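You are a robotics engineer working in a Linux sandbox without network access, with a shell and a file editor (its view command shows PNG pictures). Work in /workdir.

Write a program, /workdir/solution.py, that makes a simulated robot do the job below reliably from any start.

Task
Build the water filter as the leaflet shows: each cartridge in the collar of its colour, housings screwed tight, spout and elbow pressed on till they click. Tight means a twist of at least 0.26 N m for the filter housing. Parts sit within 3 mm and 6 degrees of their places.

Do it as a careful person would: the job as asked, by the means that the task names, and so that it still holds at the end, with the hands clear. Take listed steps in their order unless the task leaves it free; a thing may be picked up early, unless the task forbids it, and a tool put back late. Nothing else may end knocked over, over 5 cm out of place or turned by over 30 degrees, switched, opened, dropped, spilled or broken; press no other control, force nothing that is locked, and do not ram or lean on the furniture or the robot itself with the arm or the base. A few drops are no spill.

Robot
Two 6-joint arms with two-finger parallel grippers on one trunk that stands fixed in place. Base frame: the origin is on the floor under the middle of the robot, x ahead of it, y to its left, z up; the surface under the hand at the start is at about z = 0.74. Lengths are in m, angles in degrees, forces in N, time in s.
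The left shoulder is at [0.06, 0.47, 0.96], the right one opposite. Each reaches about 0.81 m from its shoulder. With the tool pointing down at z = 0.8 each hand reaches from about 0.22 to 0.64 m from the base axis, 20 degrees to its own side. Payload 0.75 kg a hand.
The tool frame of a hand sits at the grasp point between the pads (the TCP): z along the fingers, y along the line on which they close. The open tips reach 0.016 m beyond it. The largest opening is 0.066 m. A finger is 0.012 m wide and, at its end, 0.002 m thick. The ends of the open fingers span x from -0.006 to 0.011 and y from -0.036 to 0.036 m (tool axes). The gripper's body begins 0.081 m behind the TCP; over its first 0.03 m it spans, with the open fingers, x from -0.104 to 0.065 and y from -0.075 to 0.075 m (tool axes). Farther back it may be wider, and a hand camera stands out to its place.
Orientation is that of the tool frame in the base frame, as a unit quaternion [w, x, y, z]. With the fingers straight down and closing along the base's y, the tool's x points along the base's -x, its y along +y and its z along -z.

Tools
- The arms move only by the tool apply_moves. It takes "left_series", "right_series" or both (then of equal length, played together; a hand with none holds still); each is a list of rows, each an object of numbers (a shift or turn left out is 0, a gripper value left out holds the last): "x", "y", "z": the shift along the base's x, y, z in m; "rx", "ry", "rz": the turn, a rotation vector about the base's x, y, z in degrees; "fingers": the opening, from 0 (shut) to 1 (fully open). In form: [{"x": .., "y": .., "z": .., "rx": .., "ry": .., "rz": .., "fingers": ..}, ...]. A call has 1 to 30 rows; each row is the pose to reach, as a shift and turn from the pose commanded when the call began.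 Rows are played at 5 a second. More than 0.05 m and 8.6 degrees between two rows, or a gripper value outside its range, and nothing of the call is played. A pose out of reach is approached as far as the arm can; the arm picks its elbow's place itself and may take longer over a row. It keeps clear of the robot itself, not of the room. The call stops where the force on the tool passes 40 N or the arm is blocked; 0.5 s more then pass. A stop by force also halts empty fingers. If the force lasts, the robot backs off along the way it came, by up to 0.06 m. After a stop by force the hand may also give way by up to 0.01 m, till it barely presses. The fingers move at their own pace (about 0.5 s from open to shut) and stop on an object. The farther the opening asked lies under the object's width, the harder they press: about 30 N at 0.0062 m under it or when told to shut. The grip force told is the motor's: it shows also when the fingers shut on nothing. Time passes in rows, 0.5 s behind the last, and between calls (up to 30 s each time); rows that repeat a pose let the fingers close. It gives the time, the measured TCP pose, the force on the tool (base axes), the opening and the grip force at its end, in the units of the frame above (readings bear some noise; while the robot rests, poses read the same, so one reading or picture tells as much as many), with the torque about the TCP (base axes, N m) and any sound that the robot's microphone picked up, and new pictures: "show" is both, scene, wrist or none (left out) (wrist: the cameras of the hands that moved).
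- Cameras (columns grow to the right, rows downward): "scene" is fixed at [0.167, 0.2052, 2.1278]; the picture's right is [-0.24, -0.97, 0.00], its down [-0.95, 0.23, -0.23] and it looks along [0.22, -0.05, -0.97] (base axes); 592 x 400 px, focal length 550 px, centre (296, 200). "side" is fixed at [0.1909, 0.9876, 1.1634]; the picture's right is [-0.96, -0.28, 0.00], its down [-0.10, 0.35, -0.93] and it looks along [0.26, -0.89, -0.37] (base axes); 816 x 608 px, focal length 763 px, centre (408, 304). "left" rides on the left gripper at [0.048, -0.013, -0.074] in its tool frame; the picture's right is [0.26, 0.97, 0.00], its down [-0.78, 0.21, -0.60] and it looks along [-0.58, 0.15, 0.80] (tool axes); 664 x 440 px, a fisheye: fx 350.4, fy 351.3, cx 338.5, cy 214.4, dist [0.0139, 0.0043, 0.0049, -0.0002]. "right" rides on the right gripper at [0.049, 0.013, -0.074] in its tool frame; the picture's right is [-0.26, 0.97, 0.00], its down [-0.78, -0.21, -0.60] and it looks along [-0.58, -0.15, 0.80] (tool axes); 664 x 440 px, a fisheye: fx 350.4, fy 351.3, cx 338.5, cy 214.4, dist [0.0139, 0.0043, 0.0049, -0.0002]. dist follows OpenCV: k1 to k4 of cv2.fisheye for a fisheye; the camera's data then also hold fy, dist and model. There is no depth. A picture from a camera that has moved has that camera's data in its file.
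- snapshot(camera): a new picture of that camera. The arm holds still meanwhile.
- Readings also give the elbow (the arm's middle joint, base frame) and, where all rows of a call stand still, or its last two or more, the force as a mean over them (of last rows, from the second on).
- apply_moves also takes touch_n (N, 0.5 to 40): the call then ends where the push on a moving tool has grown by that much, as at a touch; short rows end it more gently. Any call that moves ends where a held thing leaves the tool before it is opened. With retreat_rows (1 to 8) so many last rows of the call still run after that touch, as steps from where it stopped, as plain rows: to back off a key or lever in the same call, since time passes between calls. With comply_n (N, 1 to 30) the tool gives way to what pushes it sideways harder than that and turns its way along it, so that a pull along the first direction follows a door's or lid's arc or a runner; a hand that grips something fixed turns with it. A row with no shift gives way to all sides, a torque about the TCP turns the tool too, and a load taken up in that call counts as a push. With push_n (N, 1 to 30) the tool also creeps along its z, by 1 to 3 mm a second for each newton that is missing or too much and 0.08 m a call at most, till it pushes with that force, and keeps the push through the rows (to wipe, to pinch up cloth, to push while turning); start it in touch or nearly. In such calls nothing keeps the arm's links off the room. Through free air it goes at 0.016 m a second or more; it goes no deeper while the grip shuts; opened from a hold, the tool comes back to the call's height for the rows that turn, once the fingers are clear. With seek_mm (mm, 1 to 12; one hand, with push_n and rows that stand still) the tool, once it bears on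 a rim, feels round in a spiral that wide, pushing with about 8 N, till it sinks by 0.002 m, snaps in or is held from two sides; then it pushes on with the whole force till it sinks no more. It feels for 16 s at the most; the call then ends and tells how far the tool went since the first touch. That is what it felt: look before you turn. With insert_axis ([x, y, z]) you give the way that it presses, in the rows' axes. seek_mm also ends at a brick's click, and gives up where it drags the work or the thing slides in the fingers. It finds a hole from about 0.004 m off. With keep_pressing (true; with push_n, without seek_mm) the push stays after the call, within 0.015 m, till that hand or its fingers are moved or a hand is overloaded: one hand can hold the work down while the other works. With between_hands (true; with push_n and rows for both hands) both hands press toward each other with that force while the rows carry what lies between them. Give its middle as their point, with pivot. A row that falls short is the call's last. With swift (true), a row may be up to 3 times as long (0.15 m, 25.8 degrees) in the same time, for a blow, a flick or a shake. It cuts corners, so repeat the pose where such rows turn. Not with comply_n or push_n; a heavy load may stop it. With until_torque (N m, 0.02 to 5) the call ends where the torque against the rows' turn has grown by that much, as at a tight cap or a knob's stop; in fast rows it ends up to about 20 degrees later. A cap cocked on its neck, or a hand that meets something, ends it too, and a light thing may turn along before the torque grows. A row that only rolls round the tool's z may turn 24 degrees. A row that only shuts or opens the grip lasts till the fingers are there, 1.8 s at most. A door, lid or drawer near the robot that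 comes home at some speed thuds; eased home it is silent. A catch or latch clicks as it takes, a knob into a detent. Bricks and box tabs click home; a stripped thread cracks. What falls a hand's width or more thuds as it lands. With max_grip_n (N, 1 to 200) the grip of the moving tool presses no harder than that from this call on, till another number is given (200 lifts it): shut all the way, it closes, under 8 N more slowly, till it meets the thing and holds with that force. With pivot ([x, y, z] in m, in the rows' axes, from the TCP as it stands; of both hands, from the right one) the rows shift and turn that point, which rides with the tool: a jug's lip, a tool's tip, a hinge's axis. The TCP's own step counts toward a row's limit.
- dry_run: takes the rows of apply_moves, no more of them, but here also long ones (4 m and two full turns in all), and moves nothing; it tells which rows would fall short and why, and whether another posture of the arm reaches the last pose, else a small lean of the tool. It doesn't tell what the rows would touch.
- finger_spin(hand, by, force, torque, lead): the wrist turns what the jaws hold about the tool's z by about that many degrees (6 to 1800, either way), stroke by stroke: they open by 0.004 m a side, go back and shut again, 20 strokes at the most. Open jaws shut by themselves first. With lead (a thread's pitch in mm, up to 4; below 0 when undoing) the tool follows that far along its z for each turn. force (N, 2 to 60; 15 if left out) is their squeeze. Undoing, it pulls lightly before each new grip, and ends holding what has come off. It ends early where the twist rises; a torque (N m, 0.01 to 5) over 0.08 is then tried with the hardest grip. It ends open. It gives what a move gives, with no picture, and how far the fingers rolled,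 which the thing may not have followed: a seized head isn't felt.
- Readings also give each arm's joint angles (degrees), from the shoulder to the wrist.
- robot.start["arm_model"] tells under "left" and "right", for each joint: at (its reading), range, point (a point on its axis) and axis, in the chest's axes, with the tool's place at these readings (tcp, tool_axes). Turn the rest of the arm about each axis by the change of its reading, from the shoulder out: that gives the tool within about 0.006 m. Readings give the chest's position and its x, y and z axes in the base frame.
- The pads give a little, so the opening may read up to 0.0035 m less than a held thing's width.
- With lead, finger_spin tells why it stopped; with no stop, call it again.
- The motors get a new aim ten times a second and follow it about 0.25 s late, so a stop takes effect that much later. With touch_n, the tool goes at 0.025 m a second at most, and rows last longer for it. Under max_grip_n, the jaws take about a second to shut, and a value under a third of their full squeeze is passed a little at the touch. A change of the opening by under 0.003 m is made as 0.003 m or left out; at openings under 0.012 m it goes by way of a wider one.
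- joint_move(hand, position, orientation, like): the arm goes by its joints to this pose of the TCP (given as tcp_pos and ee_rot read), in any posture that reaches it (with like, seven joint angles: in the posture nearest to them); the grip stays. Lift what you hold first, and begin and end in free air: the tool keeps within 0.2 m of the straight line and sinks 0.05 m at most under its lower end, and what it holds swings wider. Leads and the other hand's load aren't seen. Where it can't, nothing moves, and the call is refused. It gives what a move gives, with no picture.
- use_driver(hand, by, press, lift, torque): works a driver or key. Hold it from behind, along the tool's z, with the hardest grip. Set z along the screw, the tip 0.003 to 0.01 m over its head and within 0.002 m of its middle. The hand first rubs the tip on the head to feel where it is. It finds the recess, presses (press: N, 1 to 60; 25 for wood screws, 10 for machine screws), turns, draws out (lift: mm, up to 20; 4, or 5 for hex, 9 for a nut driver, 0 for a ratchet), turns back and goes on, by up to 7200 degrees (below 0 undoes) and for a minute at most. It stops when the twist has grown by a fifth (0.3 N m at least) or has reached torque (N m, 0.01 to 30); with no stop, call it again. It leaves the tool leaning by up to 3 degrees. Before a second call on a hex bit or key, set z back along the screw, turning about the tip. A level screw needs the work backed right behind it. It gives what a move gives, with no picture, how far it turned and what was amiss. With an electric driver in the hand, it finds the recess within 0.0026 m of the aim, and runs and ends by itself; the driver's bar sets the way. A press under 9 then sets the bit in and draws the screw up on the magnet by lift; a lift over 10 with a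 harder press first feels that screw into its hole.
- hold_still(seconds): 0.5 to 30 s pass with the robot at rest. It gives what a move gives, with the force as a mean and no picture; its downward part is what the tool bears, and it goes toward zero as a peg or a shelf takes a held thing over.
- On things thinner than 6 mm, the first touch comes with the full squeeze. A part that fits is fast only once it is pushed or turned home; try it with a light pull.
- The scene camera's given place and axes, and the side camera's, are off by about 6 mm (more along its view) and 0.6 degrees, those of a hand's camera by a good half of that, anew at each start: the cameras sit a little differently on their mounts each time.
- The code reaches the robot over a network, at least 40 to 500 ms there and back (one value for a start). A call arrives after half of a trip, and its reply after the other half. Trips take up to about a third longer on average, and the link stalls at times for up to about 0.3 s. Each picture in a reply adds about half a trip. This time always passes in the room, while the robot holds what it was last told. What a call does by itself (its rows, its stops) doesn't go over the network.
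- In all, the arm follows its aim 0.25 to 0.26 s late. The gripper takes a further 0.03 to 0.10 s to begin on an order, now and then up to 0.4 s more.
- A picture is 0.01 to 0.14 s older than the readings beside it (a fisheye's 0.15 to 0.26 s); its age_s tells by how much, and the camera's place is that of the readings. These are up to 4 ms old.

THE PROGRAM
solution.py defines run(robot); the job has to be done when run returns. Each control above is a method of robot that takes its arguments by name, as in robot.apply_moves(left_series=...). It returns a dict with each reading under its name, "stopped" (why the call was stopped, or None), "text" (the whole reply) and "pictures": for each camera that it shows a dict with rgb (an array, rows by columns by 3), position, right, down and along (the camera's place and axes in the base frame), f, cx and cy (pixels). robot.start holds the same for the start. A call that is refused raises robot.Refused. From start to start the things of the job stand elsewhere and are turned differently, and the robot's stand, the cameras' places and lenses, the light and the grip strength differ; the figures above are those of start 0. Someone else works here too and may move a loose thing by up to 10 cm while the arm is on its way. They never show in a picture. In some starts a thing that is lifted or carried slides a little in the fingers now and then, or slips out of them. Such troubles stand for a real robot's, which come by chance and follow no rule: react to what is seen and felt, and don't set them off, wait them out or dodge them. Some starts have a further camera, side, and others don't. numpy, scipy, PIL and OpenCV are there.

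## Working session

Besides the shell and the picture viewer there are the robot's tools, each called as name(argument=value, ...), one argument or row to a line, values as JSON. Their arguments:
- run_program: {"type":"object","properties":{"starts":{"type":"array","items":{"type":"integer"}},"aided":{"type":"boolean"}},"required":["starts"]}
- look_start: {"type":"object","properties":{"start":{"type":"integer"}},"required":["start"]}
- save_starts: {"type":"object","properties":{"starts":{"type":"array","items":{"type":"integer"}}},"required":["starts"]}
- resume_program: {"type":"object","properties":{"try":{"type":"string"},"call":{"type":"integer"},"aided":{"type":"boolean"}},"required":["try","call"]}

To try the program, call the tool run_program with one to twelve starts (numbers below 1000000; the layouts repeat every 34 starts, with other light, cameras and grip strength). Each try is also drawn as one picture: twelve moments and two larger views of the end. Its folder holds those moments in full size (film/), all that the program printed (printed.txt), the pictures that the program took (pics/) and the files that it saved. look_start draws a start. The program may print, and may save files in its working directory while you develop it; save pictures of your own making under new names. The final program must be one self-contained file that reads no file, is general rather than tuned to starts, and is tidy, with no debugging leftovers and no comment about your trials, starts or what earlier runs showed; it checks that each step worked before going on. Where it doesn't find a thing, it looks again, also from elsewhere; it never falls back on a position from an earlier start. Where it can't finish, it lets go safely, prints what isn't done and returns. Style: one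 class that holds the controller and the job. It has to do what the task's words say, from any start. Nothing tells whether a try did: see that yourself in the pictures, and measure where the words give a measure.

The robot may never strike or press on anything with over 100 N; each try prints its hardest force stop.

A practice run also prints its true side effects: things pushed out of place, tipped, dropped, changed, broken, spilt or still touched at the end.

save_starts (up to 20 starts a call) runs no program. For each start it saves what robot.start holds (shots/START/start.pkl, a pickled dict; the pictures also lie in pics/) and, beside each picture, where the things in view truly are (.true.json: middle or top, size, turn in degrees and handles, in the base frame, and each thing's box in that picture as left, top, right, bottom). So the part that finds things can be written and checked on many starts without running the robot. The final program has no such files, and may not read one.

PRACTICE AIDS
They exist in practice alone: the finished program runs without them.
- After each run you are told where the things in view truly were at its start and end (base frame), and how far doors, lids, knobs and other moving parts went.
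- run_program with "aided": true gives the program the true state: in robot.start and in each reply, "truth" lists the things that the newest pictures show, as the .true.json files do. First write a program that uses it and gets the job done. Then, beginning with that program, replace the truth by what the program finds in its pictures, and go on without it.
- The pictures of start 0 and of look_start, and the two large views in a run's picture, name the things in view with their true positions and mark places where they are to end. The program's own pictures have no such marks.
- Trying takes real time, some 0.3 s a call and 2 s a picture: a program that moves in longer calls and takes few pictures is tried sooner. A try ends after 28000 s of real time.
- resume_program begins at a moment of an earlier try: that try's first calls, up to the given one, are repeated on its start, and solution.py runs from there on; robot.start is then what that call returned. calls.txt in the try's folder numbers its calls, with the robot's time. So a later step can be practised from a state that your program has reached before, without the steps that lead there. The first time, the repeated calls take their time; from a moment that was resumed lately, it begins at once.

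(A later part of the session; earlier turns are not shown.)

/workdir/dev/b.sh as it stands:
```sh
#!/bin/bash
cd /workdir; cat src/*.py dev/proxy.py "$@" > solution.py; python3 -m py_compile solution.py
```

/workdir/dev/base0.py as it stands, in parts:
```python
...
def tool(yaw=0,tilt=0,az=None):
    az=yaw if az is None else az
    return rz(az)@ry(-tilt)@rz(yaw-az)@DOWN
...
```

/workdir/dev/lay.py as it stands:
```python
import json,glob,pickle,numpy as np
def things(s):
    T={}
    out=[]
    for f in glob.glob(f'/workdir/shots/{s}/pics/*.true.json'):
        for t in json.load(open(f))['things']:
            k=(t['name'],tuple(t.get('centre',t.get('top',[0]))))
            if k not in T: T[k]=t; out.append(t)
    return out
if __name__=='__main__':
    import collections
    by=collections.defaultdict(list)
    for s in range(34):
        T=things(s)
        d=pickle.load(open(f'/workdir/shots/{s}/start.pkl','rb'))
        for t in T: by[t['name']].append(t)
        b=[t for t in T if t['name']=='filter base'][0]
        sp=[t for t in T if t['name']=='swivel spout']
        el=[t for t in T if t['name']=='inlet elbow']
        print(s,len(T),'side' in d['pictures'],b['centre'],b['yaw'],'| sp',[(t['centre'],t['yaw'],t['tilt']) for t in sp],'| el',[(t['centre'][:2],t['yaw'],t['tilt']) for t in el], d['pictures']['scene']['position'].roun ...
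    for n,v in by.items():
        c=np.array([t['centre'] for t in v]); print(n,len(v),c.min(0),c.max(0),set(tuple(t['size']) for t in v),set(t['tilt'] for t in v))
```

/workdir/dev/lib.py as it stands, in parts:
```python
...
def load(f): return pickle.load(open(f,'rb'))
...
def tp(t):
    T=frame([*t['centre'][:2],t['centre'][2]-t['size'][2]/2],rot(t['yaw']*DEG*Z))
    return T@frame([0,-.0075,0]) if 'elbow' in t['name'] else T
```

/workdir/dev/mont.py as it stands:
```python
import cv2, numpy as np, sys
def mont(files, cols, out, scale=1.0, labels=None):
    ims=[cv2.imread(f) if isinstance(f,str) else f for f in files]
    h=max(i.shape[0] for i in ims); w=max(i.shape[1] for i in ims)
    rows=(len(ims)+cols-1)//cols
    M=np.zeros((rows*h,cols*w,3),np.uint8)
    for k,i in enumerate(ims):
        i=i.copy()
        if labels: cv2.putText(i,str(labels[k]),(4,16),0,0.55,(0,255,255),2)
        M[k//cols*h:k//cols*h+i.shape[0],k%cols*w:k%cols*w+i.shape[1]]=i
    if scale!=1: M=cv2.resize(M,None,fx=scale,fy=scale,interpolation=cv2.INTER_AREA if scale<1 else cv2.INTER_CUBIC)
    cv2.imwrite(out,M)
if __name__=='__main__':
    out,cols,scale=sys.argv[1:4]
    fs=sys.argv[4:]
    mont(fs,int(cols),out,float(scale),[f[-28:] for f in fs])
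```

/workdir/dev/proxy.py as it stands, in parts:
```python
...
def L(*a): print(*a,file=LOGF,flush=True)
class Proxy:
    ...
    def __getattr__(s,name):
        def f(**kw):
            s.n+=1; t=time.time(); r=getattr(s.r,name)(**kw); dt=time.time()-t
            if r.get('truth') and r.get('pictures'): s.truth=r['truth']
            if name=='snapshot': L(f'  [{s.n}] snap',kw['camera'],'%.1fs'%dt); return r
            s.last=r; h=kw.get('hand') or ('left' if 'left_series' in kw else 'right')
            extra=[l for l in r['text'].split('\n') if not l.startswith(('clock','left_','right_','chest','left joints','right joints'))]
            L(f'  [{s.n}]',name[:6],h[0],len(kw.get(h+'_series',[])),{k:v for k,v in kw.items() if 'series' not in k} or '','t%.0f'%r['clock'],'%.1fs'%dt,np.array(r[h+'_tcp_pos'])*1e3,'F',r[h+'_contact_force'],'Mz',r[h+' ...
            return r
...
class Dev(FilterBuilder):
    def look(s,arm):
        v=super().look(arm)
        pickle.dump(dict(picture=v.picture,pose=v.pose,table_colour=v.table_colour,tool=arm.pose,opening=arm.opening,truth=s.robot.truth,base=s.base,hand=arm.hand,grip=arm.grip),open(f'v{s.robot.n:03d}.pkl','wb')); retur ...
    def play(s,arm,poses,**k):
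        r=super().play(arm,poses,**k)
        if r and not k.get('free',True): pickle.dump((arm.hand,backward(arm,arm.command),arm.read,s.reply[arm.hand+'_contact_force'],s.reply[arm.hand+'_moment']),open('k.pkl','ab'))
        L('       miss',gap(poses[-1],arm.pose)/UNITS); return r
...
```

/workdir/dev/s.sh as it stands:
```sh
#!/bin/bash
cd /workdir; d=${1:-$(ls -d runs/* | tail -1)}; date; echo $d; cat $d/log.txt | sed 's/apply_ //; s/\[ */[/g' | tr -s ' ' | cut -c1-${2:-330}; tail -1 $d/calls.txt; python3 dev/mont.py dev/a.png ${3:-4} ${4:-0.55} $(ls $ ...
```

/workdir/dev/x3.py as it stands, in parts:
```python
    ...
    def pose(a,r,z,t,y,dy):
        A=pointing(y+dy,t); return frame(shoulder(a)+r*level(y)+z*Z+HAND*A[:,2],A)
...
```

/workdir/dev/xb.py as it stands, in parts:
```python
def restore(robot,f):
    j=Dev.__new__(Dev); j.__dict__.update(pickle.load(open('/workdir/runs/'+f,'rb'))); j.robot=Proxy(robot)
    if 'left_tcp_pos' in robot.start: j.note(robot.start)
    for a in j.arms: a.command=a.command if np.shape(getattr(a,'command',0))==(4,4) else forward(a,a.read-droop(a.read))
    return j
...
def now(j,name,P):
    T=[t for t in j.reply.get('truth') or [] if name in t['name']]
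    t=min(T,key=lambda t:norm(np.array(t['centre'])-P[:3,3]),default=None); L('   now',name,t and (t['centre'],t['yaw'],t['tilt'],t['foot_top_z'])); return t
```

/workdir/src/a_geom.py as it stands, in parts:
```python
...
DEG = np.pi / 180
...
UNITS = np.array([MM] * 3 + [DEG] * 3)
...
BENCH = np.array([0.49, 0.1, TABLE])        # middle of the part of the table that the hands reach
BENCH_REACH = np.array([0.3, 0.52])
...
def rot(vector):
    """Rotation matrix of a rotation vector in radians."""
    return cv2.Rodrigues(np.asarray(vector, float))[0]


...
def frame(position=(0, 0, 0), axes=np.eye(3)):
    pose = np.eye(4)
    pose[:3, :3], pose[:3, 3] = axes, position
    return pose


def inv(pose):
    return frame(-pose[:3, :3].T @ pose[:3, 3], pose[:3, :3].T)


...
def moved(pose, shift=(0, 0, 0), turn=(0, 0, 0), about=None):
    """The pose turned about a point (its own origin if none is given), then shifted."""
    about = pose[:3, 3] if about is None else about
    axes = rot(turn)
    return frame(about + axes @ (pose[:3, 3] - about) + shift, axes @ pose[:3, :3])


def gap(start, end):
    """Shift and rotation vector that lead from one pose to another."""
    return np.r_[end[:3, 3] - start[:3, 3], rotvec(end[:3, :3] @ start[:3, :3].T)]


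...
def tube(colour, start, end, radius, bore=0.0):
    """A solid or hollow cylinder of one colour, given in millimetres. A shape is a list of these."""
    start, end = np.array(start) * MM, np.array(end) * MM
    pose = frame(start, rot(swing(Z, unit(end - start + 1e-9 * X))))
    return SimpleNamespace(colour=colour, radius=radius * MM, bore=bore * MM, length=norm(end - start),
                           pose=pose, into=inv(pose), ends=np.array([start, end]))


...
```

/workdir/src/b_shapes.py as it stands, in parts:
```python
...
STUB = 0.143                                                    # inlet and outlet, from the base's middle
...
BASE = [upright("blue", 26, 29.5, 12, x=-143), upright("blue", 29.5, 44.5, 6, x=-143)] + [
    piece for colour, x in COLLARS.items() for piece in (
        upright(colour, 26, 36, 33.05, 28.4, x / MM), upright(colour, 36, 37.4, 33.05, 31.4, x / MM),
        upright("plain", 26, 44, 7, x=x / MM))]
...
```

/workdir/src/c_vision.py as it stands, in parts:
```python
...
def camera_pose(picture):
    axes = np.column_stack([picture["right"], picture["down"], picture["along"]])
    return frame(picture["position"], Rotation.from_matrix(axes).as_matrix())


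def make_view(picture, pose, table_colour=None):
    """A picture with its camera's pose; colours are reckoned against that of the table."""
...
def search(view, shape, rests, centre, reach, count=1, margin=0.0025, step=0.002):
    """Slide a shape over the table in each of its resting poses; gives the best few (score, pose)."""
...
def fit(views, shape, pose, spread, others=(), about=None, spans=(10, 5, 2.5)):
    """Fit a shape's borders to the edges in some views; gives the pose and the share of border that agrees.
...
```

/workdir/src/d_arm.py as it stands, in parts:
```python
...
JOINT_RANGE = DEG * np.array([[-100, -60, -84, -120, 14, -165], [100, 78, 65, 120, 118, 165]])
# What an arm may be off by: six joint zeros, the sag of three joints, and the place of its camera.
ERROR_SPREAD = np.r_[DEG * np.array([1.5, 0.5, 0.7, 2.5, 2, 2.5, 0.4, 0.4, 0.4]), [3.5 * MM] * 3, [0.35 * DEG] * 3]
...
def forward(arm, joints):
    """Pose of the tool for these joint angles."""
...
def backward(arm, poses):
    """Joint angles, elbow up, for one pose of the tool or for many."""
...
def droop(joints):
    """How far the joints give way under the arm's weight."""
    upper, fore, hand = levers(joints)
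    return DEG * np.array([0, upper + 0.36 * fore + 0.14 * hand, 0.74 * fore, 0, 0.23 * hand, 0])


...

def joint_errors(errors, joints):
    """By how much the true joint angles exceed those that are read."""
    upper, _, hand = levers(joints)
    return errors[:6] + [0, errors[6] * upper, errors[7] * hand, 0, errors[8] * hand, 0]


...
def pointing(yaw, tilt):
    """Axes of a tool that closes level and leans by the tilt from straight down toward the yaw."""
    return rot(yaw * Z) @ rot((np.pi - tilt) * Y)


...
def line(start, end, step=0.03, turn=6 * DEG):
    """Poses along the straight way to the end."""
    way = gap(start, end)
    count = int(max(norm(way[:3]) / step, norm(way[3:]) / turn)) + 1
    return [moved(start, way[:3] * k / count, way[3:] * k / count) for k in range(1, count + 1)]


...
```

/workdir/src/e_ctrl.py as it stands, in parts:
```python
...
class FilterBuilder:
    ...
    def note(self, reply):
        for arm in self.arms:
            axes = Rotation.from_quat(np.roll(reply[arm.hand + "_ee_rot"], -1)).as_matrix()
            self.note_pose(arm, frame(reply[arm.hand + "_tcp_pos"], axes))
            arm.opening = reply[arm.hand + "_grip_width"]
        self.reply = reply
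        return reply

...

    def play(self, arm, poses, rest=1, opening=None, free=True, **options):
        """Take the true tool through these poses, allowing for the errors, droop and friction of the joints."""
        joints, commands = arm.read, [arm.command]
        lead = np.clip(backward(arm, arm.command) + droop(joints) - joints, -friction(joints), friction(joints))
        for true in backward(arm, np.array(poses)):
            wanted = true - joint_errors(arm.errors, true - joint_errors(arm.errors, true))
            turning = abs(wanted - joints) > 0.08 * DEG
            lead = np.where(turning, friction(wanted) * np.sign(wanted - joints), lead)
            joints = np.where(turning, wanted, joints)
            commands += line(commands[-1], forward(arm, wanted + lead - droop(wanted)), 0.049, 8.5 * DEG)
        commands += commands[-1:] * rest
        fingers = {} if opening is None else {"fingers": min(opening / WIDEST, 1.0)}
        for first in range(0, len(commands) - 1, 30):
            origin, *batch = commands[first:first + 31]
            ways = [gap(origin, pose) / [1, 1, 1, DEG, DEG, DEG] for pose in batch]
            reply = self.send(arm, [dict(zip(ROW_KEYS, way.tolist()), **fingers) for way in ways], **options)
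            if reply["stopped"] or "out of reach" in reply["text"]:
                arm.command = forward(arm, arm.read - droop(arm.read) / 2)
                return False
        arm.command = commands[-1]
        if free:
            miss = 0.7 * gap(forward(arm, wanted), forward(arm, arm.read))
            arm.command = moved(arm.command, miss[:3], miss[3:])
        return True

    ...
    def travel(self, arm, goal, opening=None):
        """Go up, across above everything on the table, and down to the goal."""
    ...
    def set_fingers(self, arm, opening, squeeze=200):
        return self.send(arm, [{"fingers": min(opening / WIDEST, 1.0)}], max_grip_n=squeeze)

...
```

View /workdir/dev/a.png

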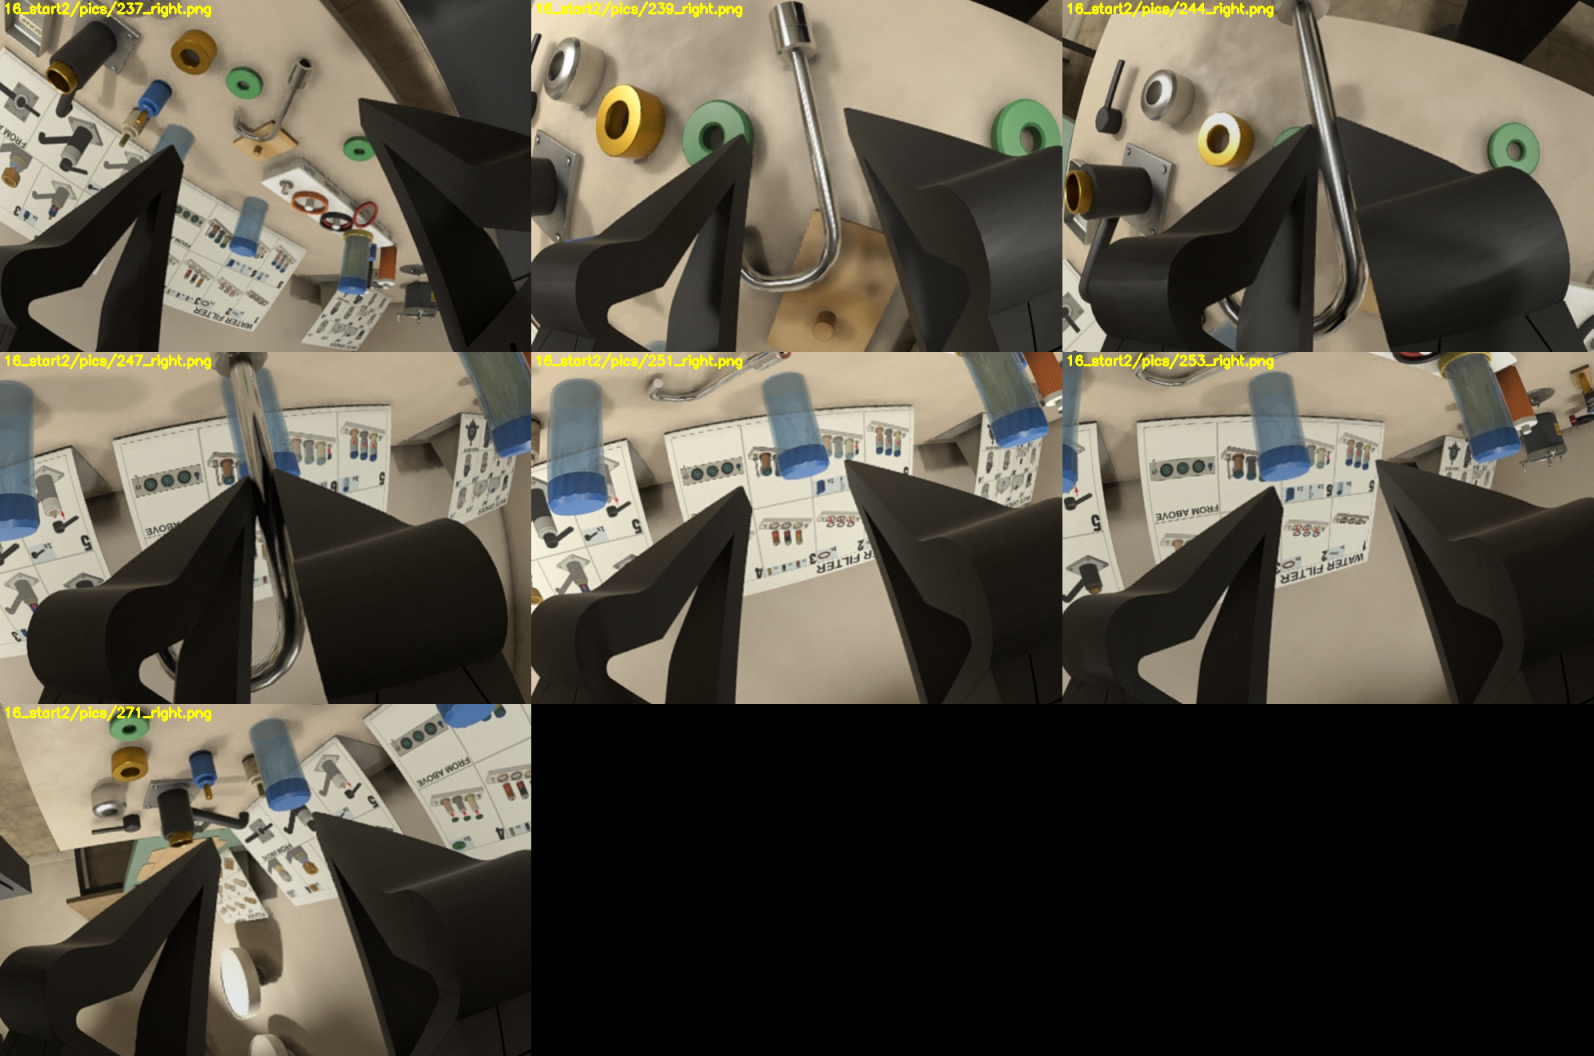

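```bash
cd /workdir; cat > dev/t22.py <<'E'
exec(open('/workdir/dev/lib.py').read())
def jac(a,q): return np.array([gap(forward(a,q),forward(a,q+d*1e-5))*1e5 for d in np.eye(6)]).T
def est(a,T,d,F):
    q=backward(a,T); J=jac(a,q); dq=np.linalg.solve(J,np.array(d)*UNITS); tau=J[:3].T@F; print('dq',dq/DEG,'tau',tau,'K',tau/dq)
a=load('runs/012_start2/state013.pkl')['arms'][0]; est(a,a.pose,[1.5,-.8,14.6,-.6,-.6,-.6],[-4,2.4,19])
a=load('runs/015_start2/state013.pkl')['arms'][0]; T=moved(a.pose,-.024*Z)
est(a,T,[4,-1.3,12.5,-.9,-1.4,.3],[-9.7,6.6,17.7]); est(a,T,[1.6,-.3,7.3,-.6,-.4,.4],[-8,6.6,14.1])
f=open('runs/016_start2/k.pkl','rb'); a.hand='right'; D=[];Tq=[]
while 1:
    try: h,c,q,F,M=pickle.load(f)
    except EOFError: break
    D.append(q-droop(q)-c); Tq.append(jac(a,q).T@np.r_[F,M]); print(D[-1]/DEG,Tq[-1])
D=np.array(D)[1:-1];Tq=np.array(Tq)[1:-1]
print([np.polyfit(D[:,k],Tq[:,k],1).round(1) for k in range(6)])
E
python3 dev/t22.py
```

```text
dq [ 0.09 -1.19 -0.91 -0.16  1.26  0.75] tau [-0.17 -8.95 -4.07 -0.05  0.88  0.  ] K [-112.55  430.87  257.03   17.09   39.95    0.  ]
dq [ 0.07 -1.61  0.11 -0.38  0.18  0.16] tau [ 0.39 -6.11 -0.09 -0.03  0.49 -0.  ] K [301.68 217.07 -44.86   4.4  157.15  -0.  ]
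dq [ 0.09 -1.07  0.06 -0.37 -0.37 -0.05] tau [ 0.77 -4.72  0.31 -0.06  0.31 -0.  ] K [487.75 252.16 276.91   9.47 -48.03   0.  ]
[-0.28 -1.77  0.11 -0.04  0.08 -0.25] [-0.74 -2.37  0.89  0.11  0.75 -0.02]
[-0.24 -0.02 -2.01 -0.96  1.2  -1.49] [-2.8   1.15  3.41  0.48  3.33 -0.06]
[-0.24  1.29 -3.2  -0.85  1.59 -1.61] [ 2.   -0.12 -2.47 -0.47 -2.93 -0.12]
[-0.21  1.03 -3.02 -0.82  1.55 -1.62] [ 2.7  -0.52 -2.47 -0.34 -2.65 -0.11]
[-0.25 -0.41 -2.11 -0.69  1.1  -0.96] [ 0.3  -1.9  -1.45 -0.54 -0.44 -0.1 ]
[-0.25  1.11 -2.58 -0.6   1.64 -1.4 ] [ 0.98  0.36 -1.08 -0.27 -1.52 -0.13]
[-0.2   1.61 -2.09 -0.71  1.28 -0.89] [ 0.08  2.39  1.2   0.63 -0.21  0.1 ]
[ 0.23  0.77 -3.74 -0.98  1.92 -1.66] [-3.44  1.31  3.45  0.26  4.24  0.12]
[ 0.17  0.68 -3.43 -1.08  1.29 -2.19] [-0.39 -0.19  0.63 -0.05  1.63 -0.04]
[ 0.07 -1.43  1.12 -0.15 -0.17  0.8 ] [-1.27 -0.41  0.29 -0.34  1.33  0.12]
[array([-331. ,   -0.8]), array([59.7, -0.5]), array([3.8, 0.3]), array([-42.8,  -0.7]), array([12.9, -0.1]), array([1.8, 0. ])]
```

```bash
cd /workdir; python3 - <<'E'
s=open('src/d_arm.py').read()
s=s.replace('''def joint_errors(''','''def give(arm, joints):
    """How far the joints give way for each newton that bears upward on the tool."""
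    lever = [(forward(arm, joints + step) - forward(arm, joints))[2, 3] * 1e5 for step in np.eye(6) * 1e-5]
    return lever / STIFFNESS


def joint_errors(''').replace("# What an arm may be off by","STIFFNESS = np.array([300, 300, 260, 40, 40, 40])                # N m for each radian\n# What an arm may be off by")
open('src/d_arm.py','w').write(s)
s=open('src/e_ctrl.py').read()
s=s.replace("free=True, **options","free=True, push=0, **options").replace("wanted + lead - droop(wanted))","wanted + lead - droop(wanted) - push * give(arm, wanted))")
open('src/e_ctrl.py','w').write(s)
s=open('dev/proxy.py').read()
s=s.replace("'left joints','right joints')","'left joints','right joints','stops so far')")
open('dev/proxy.py','w').write(s)
E
cat > dev/x2.py <<'E'
def run(robot):
    j=restore(robot,'015_start2/state013.pkl'); a,b=j.arms; B=j.B; j.look(a)
    a.grip=pickle.load(open('/workdir/runs/015_start2/v013.pkl','rb'))['grip']
    at=lambda z,y=0: B@frame([-STUB,0,z],rot(y*DEG*Z))@inv(a.grip)
    j.play(a,line(a.pose,at(.048),.005)); j.play(a,line(a.pose,at(.0295),.005),free=False); now(j,'elbow',a.pose)
    for F in (4,8,12,16,20):
        j.play(a,[at(.0295)],free=False,push=F); now(j,'elbow',a.pose); L([(k,v) for k,v in j.reply.items() if 'heard' in k or 'sound' in k],j.reply['left_moment'])
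    j.play(a,[at(.0295)],free=False); now(j,'elbow',a.pose)
    for y in (4,8,12):
        j.play(a,[at(.0295,y)],free=False); now(j,'elbow',a.pose)
    j.set_fingers(a,.035); a.load=None; j.play(a,line(a.pose,a.pose@frame(-.05*Z))); now(j,'elbow',a.pose); now(j,'filter base',a.pose)
    for p,yaw,tilt in(((.42,.1,.96),-40,0),((.55,.0,.96),-40,35),((.3,.3,.96),20,10)):
        G=frame(p,pointing(yaw*DEG,tilt*DEG)); j.travel(a,moved(G,.03*Z)); L('repeat')
        q=backward(a,G); s=np.where(q-backward(a,moved(G,.01*Z))<-1e-4,-1,1)
        for k in range(4): j.play(a,[forward(a,q-s*.6*DEG)]*2+[G])
        for k in range(2): j.note(j.robot.hold_still(seconds=2)); L('creep',gap(G,a.pose)/UNITS)
E
dev/b.sh dev/xb.py dev/x2.py
```

```text
(no output)
```

resume_program(
  try="015_start2",
  call=170,
  aided=true,
)

```text
start 2: the program ran to its end; ended at 453 s after 35 calls; force stops 0; side effects: none; picture: runs/017_start2/film.png
truly, at the start (base frame, m): filter base middle [0.459, 0.104, 0.763], turned -88.0 degrees; housing seal middle [0.341, 0.406, 0.743], turned -105.0 degrees; sediment cartridge middle [0.568, 0.318, 0.795], turned 88.0 degrees; centring ring middle [0.343, 0.137, 0.746], turned -102.0 degrees; housing seal middle [0.324, 0.237, 0.743], turned -84.0 degrees; carbon cartridge middle [0.551, 0.399, 0.795], turned -113.0 degrees; centring ring middle [0.329, -0.042, 0.746], turned 153.0 degrees; housing seal middle [0.289, 0.325, 0.743], turned -88.0 degrees; resin cartridge middle [0.436, 0.317, 0.795], turned -106.0 degrees; centring ring middle [0.384, -0.214, 0.746], turned -116.0 degrees; filter housing middle [0.576, 0.214, 0.798], turned -114.0 degrees; filter housing middle [0.619, 0.019, 0.798], turned -121.0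 degrees; filter housing middle [0.571, -0.21, 0.798], turned 109.0 degrees; inlet elbow middle [0.355, 0.314, 0.755], turned -53.0 degrees; swivel spout middle [0.381, -0.178, 0.752], turned 77.0 degrees; knurled clamp nut middle [0.393, -0.285, 0.753], turned -90.0 degrees
truly, at the end (base frame, m): filter base middle [0.459, 0.103, 0.763], turned -88.0 degrees; housing seal middle [0.456, 0.185, 0.769], turned -126.0 degrees; sediment cartridge middle [0.456, 0.185, 0.821], turned 70.0 degrees; housing seal middle [0.458, 0.102, 0.769], turned -85.0 degrees; carbon cartridge middle [0.551, 0.399, 0.795], turned -113.0 degrees; centring ring middle [0.329, -0.042, 0.746], turned 153.0 degrees; housing seal middle [0.403, 0.113, 0.761], turned -83.0 degrees; resin cartridge middle [0.436, 0.317, 0.795], turned -107.0 degrees; centring ring middle [0.384, -0.214, 0.746], turned -116.0 degrees; filter housing middle [0.456, 0.185, 0.83], turned -27.0 degrees; filter housing middle [0.619, 0.019, 0.798], turned -121.0 degrees; filter housing middle [0.571, -0.21, 0.798], turned 109.0 degrees; inlet elbow middle [0.462, 0.247, 0.785], turned -77.0 degrees; swivel spout middle [0.381, -0.178, 0.752], turned 77.0 degrees; tall thumb nut middle [0.328, 0.483, 0.775], turned -90.0 degrees; tall thumb nut middle [0.328, 0.525, 0.775], turned -90.0 degrees
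```

```bash
cd /workdir; dev/s.sh "" 200 3 0.8; sed -i 's/016_start2/017_start2/; s/a.hand=.right.//; /^a=load/s/; .*//; /^est/d; s/\[1:-1\]/[:6]/g' dev/t22.py; sed -i "s/'rb'); ;/'rb');/" dev/t22.py; python3 dev/t22.py
```

```text
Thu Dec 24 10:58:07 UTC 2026
runs/017_start2
 [1] snap left 2.7s
 [2] l 3 t386 3.7s [446.6 244.3 816.7] F [0.1, -0.2, 2.9] Mz -0.01 w22.1/33
 miss [-1.7 0.4 -1.5 -0.4 0.2 0.1]
 [3] l 5 t388 6.4s [448.2 245.4 799.8] F [-9.4, 5.5, 8.0] Mz -0.04 w22.1/33
 miss [-0.1 1.5 -0. 0. 0.6 0. ]
 now elbow ([0.462, 0.246, 0.786], -88.0, 1, [0.771, 0.801])
 [4] l 2 t389 4.8s [447.9 245.5 799.8] F [2.4, -1.8, 7.0] Mz -0.02 w22.1/33
 miss [-0.4 1.7 -0. 0.4 -0.1 -0.3]
 now elbow ([0.462, 0.246, 0.786], -88.0, 0, [0.771, 0.801])
[] [0.03, 0.06, -0.02]
 [5] l 2 t390 4.8s [448.3 245.4 799.5] F [-5.6, 3.7, 12.7] Mz 0.04 w22.1/33
 miss [-0. 1.6 -0.3 0.2 0.8 0.4]
 now elbow ([0.462, 0.246, 0.786], -87.0, 1, [0.771, 0.801])
[] [0.06, -0.17, 0.04]
 [6] l 2 t392 4.7s [448.1 245.5 799.4] F [4.8, -1.0, 13.1] Mz -0.04 w22.1/33
 miss [-0.2 1.7 -0.4 0.3 0.7 0.1]
 now elbow ([0.462, 0.246, 0.786], -88.0, 1, [0.77, 0.801])
[] [0.09, 0.08, -0.04]
 [7] l 2 t393 4.9s [447.8 245.9 798.7] F [6.9, -0.4, 10.7] Mz 0.0 w22.1/33 heard: snap
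 miss [-0.5 2.1 -1.1 0.4 0.8 0.1]
 now elbow ([0.461, 0.246, 0.785], -87.0, 0, [0.77, 0.8])
[('heard', 'snap')] [-0.16, -0.44, 0.0]
 [8] l 2 t394 5.0s [447.9 246.1 798.7] F [4.8, -1.3, 16.1] Mz 0.18 w22.1/33
 miss [-0.4 2.2 -1.1 0.3 0.9 -0.1]
 now elbow ([0.461, 0.246, 0.785], -88.0, 0, [0.77, 0.8])
[] [0.08, -0.69, 0.18]
 [9] l 2 t396 4.9s [447.4 245.4 798.8] F [5.5, -0.1, 0.2] Mz -0.24 w22.1/33
 miss [-0.9 1.6 -1.1 0.4 0.1 0.1]
 now elbow ([0.461, 0.246, 0.785], -87.0, 0, [0.77, 0.8])
 [10] l 2 t397 4.7s [447.8 244.9 799. ] F [-9.9, 5.9, 7.6] Mz -0.04 w21.8/33 heard: pop
 miss [-0.6 1.6 -1. 0.2 0.5 -0.1]
 now elbow ([0.462, 0.247, 0.785], -85.0, 1, [0.77, 0.801])
 [11] l 2 t398 4.3s [447.8 244.5 799.1] F [-10.1, 7.0, 5.7] Mz -0.1 w21.8/33
 miss [-0.7 1.7 -1.1 0.1 0.2 -0.4]
 now elbow ([0.462, 0.247, 0.785], -81.0, 1, [0.77, 0.8])
 [12] l 2 t400 4.4s [448.1 244.3 799.5] F [-9.0, 7.5, 5.5] Mz -0.04 w21.8/33
 miss [-0.7 1.9 -0.8 0. 0. -0.1]
 now elbow ([0.462, 0.248, 0.785], -77.0, 1, [0.77, 0.8])
 [13] l 1 {'max_grip_n': 200} t402 2.4s [450.8 243.6 800.6] F [-4.4, 3.5, 2.1] Mz 0.01 w34.9/0 heard: snap
 [14] l 3 t403 2.0s [422.4 253.5 839.7] F [6.1, -2.8, -6.2] Mz 0.04 w34.9/0
 miss [2.2 1.5 0.8 -0. 0.1 -0. ]
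 now elbow ([0.462, 0.247, 0.785], -77.0, 0, [0.77, 0.8])
 now filter base ([0.459, 0.103, 0.763], -88.0, 0, [0.74, 0.786])
 [15] l 17 t408 4.2s [420.2 99.7 991.3] F [-10.0, 10.2, -3.4] Mz 0.1 w34.9/0
 miss [0.5 -0.4 1.2 -0.2 -0.6 -0. ]
repeat
 [16] l 4 t409 2.2s [419.8 99.8 960.6] F [0.6, -1.9, 3.1] Mz 0.09 w34.9/0
 miss [0.2 -0.4 0.5 0. -0. -0.3]
 [17] l 4 t411 1.9s [419.9 99.4 960.2] F [0.7, -0.3, 3.4] Mz 0.13 w34.9/0
 miss [0.3 -0.8 0.1 0.3 -0.2 0.2]
 [18] l 4 t413 2.0s [419.9 99.7 959.9] F [1.0, -1.1, 4.1] Mz 0.12 w34.9/0
 miss [0.3 -0.5 -0.2 -0.3 0.2 -0.2]
 [19] l 4 t414 1.6s [420.3 100.1 960. ] F [0.1, -1.6, 3.0] Mz 0.12 w34.9/0
 miss [0.7 -0.1 -0.1 -0.1 -0.1 -0.2]
 [20] hold_s r 0 {'seconds': 2} t417 2.8s [253.3 -691.8 1090.9] F [0.1, 0.2, -0.8] Mz 0.01 w65.9/0
creep [0.9 0.4 -1. 0. -0. -0.2]
 [21] hold_s r 0 {'seconds': 2} t420 3.4s [253.3 -691.8 1090.9] F [0.6, -0.9, 0.1] Mz -0.01 w65.9/0
creep [0.8 0.4 -1.4 0. -0. -0.2]
 [22] l 7 t423 2.3s [547.4 -1.7 992.4] F [-13.8, 13.4, -3.6] Mz -0.01 w34.9/0
 miss [-1.4 -0.2 0.6 0.2 -0.1 0. ]
repeat
 [23] l 4 t424 2.0s [548.5 -0.9 959.6] F [14.7, -14.4, 0.8] Mz -0.09 w34.9/0
 miss [-0.1 0.8 -2.1 0.1 0.4 0.3]
 [24] l 4 t426 1.8s [549.3 -0.8 960.9] F [13.6, -15.0, 0.3] Mz 0.01 w34.9/0
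 miss [0.7 0.9 -0.8 -0.3 0.2 -0.1]
 [25] l 4 t428 1.6s [547.9 -1.4 961.7] F [16.1, -17.2, 1.7] Mz -0.1 w34.9/0
 miss [-0.7 0.3 -0. -0. 0. 0.1]
 [26] l 4 t430 2.6s [548.1 -2.1 960.9] F [16.3, -16.4, 1.5] Mz -0.07 w34.9/0
 miss [-0.5 -0.4 -0.8 0.2 0.1 -0.1]
 [27] hold_s r 0 {'seconds': 2} t432 2.5s [253.3 -691.8 1090.9] F [0.8, -0.7, -0.1] Mz 0.0 w65.9/0
creep [-0.3 -0.1 -0.3 0.2 0. -0.1]
 [28] hold_s r 0 {'seconds': 2} t436 3.1s [253.3 -691.8 1090.9] F [0.3, -1.0, -0.2] Mz 0.0 w65.9/0
creep [-0.1 0.2 0.1 0.2 0. -0.1]
 [29] l 18 t440 4.9s [301.1 299.4 991.5] F [5.2, -5.2, 1.0] Mz -0.07 w34.9/0
 miss [0.3 -1.7 2.3 0.4 -0.1 0. ]
repeat
 [30] l 4 t442 2.2s [300.8 301.5 960.2] F [-0.4, -1.5, 3.8] Mz -0.01 w34.9/0
 miss [0.2 0.5 0.9 0.1 -0.2 0. ]
 [31] l 4 t443 1.7s [300.1 300.6 959.2] F [0.6, -1.1, 3.2] Mz -0.09 w34.9/0
 miss [-0.5 -0.4 -0.1 -0. -0.2 -0.3]
 [32] l 4 t445 2.0s [301.5 300.5 959.9] F [0.8, -0.8, 4.3] Mz -0.04 w34.9/0
 miss [0.9 -0.5 0.6 0.1 0.1 0.3]
 [33] l 4 t447 2.2s [299.9 301.1 958.5] F [0.6, -1.2, 3.6] Mz -0.05 w34.9/0
 miss [-0.7 0.1 -0.8 -0.1 -0.1 -0.1]
 [34] hold_s r 0 {'seconds': 2} t450 3.0s [253.3 -691.8 1090.9] F [-0.2, 0.3, 0.5] Mz 0.0 w65.9/0
creep [-0.9 0.4 -1.2 0. -0. -0.1]
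 [35] hold_s r 0 {'seconds': 2} t453 2.8s [253.3 -691.8 1090.9] F [0.0, 0.2, -0.2] Mz -0.03 w65.9/0
creep [-1. 0.7 -1.5 -0.1 0. -0.1]
205 452.7 s hold_still
[ 0.14 -0.83  0.37  1.1  -0.94 -0.78] [-0.02 -1.65  2.48  0.03 -0.85  0.07]
[ 0.38 -1.15 -0.52  0.23  0.56  0.24] [-0.18 -3.55 -3.11  0.07  1.23  0.01]
[ 0.39 -1.47 -0.31 -1.72  0.39  1.95] [ 0.22 -4.73 -0.86  0.03  0.71  0.05]
[ 0.46 -1.83 -1.46 -0.77  0.88  1.13] [ 0.65 -6.5  -5.43  0.08  2.27  0.06]
[ 0.45 -2.11 -1.7  -1.59  1.51  1.95] [ 1.39 -6.24 -5.96  0.04  2.85  0.04]
[ 0.64 -2.45 -1.91  1.08  2.23 -0.49] [ 0.75 -8.53 -6.99  0.1   3.39  0.1 ]
[ 0.19 -0.68 -0.31 -1.87 -0.16  1.8 ] [ 0.96 -0.64 -1.81 -0.02  0.55 -0.03]
[ 0.49 -0.71  0.47  0.01 -0.76  0.14] [ 0.02 -1.04  3.18 -0.08 -1.06  0.07]
[ 0.56 -0.71  0.74  2.1  -0.44 -1.65] [ 0.34 -0.42  3.67 -0.16 -0.7   0.09]
[ 0.45 -0.72  0.85  1.74 -0.14 -1.65] [ 0.84 -0.37  3.53 -0.33 -0.2   0.04]
[array([115.6,  -0.4]), array([224.6,   1.2]), array([223.4,   0.3]), array([0.5, 0.1]), array([81. ,  0.5]), array([-0.7,  0.1])]
```

```bash
cd /workdir; sed -i 's/STIFFNESS = np.array(\[300, 300, 260, 40, 40, 40\])  */STIFFNESS = np.array([225, 225, 225, 80, 80, 80])       /' src/d_arm.py
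cat > dev/t23.py <<'E'
exec(open('/workdir/dev/lib.py').read())
import collections
UP=[np.eye(4)]; turns=lambda T,n:[frame(axes=rot(a*Z))@T for a in np.arange(n)*2*np.pi/n]
SLAB=[tube("plain",(-165,y,16),(165,y,16),16) for y in (-32,-11,11,32)]
R=collections.defaultdict(list); W=collections.defaultdict(list); tm=collections.Counter(); E=[]; out={}
for s in range(34):
    c=load(f'shots/{s}/start.pkl')['pictures']['scene']; v=make_view(c,camera_pose(c)); T=things(s)
    b=tp([t for t in T if t['name']=='filter base'][0]); t0=time.time()
    f=search(v,BASE,turns(np.eye(4),90),BENCH,BENCH_REACH,2,step=.003); P,su=fit([v],BASE,f[0][1],[5,5,.1,.1,.1,5],spans=(4,2.5))
    print(s,round(f[0][0],2),round(f[1][0],2),round(su,2),(gap(b,P)/UNITS)[[0,1,5]],round(time.time()-t0,1))
E
python3 dev/t23.py; python3 dev/mont.py dev/a.png 2 1.6 shots/{1,11,24,27}/pics/*scene.png
```

```text
0 0.21 0.19 0.16 [ -12.32 -471.14   45.  ] 1.7
1 0.3 0.2 0.5 [9.52 1.97 0.23] 1.7
2 0.18 0.15 0.21 [  72.02 -501.92  -27.36] 2.5
3 0.61 0.23 0.98 [ 13.92 -11.59   0.66] 1.7
4 0.25 0.21 0.51 [ 8.29  0.78 -0.5 ] 1.7
5 0.24 0.15 0.49 [-23.8   -9.85   0.51] 2.5
6 0.21 0.18 0.14 [ -31.16 -311.68  137.74] 1.6
7 0.19 0.18 0.19 [ 111.18    8.95 -153.23] 1.6
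8 0.39 0.23 0.65 [10.   -9.73  0.2 ] 2.5
9 0.33 0.25 0.61 [ 7.14  6.87 -0.45] 1.6
10 0.19 0.19 0.13 [   8.3  -470.48   37.77] 2.5
11 0.41 0.19 0.74 [-1.52 17.41 -0.6 ] 1.6
12 0.39 0.26 0.67 [-2.03  8.4  -0.11] 2.4
13 0.19 0.18 0.1 [-260.11 -505.3   102.  ] 1.7
14 0.3 0.19 0.75 [-2.75 -4.16  0.05] 2.3
15 0.23 0.19 0.42 [ 9.05 -2.35 -0.42] 1.5
16 0.21 0.18 0.48 [ 6.32 11.43 -0.49] 1.6
17 0.22 0.19 0.31 [ 2.8   4.42 -0.72] 1.6
18 0.19 0.19 0.26 [17.11 -6.88  0.34] 1.5
19 0.19 0.18 0.28 [-9.52  0.33 -1.23] 1.6
20 0.37 0.18 0.73 [-3.15  2.88 -1.14] 2.2
21 0.23 0.2 0.17 [ 91.64 188.19 158.07] 1.4
22 0.22 0.2 0.24 [-1.29 -5.89  1.58] 1.3
23 0.21 0.2 0.45 [-0.7   0.59 -0.09] 1.8
24 0.32 0.2 0.64 [-10.59  -9.63   0.05] 1.3
25 0.24 0.2 0.18 [  -4.39 -470.48   53.21] 1.4
26 0.28 0.23 0.59 [16.33 -5.43  0.66] 1.9
27 0.17 0.17 0.25 [-55.54 -39.28  44.65] 1.3
28 0.25 0.21 0.66 [-0.46 -1.47  0.04] 2.1
29 0.24 0.21 0.51 [16.61 -6.56  1.22] 1.5
30 0.25 0.19 0.65 [  5.98 -10.59  -0.56] 1.6
31 0.15 0.14 0.07 [-218.47  -12.15 -179.32] 2.3
32 0.35 0.21 0.6 [6.28 2.1  0.  ] 1.5
33 0.24 0.23 0.55 [-1.33  4.27  0.47] 1.5
```

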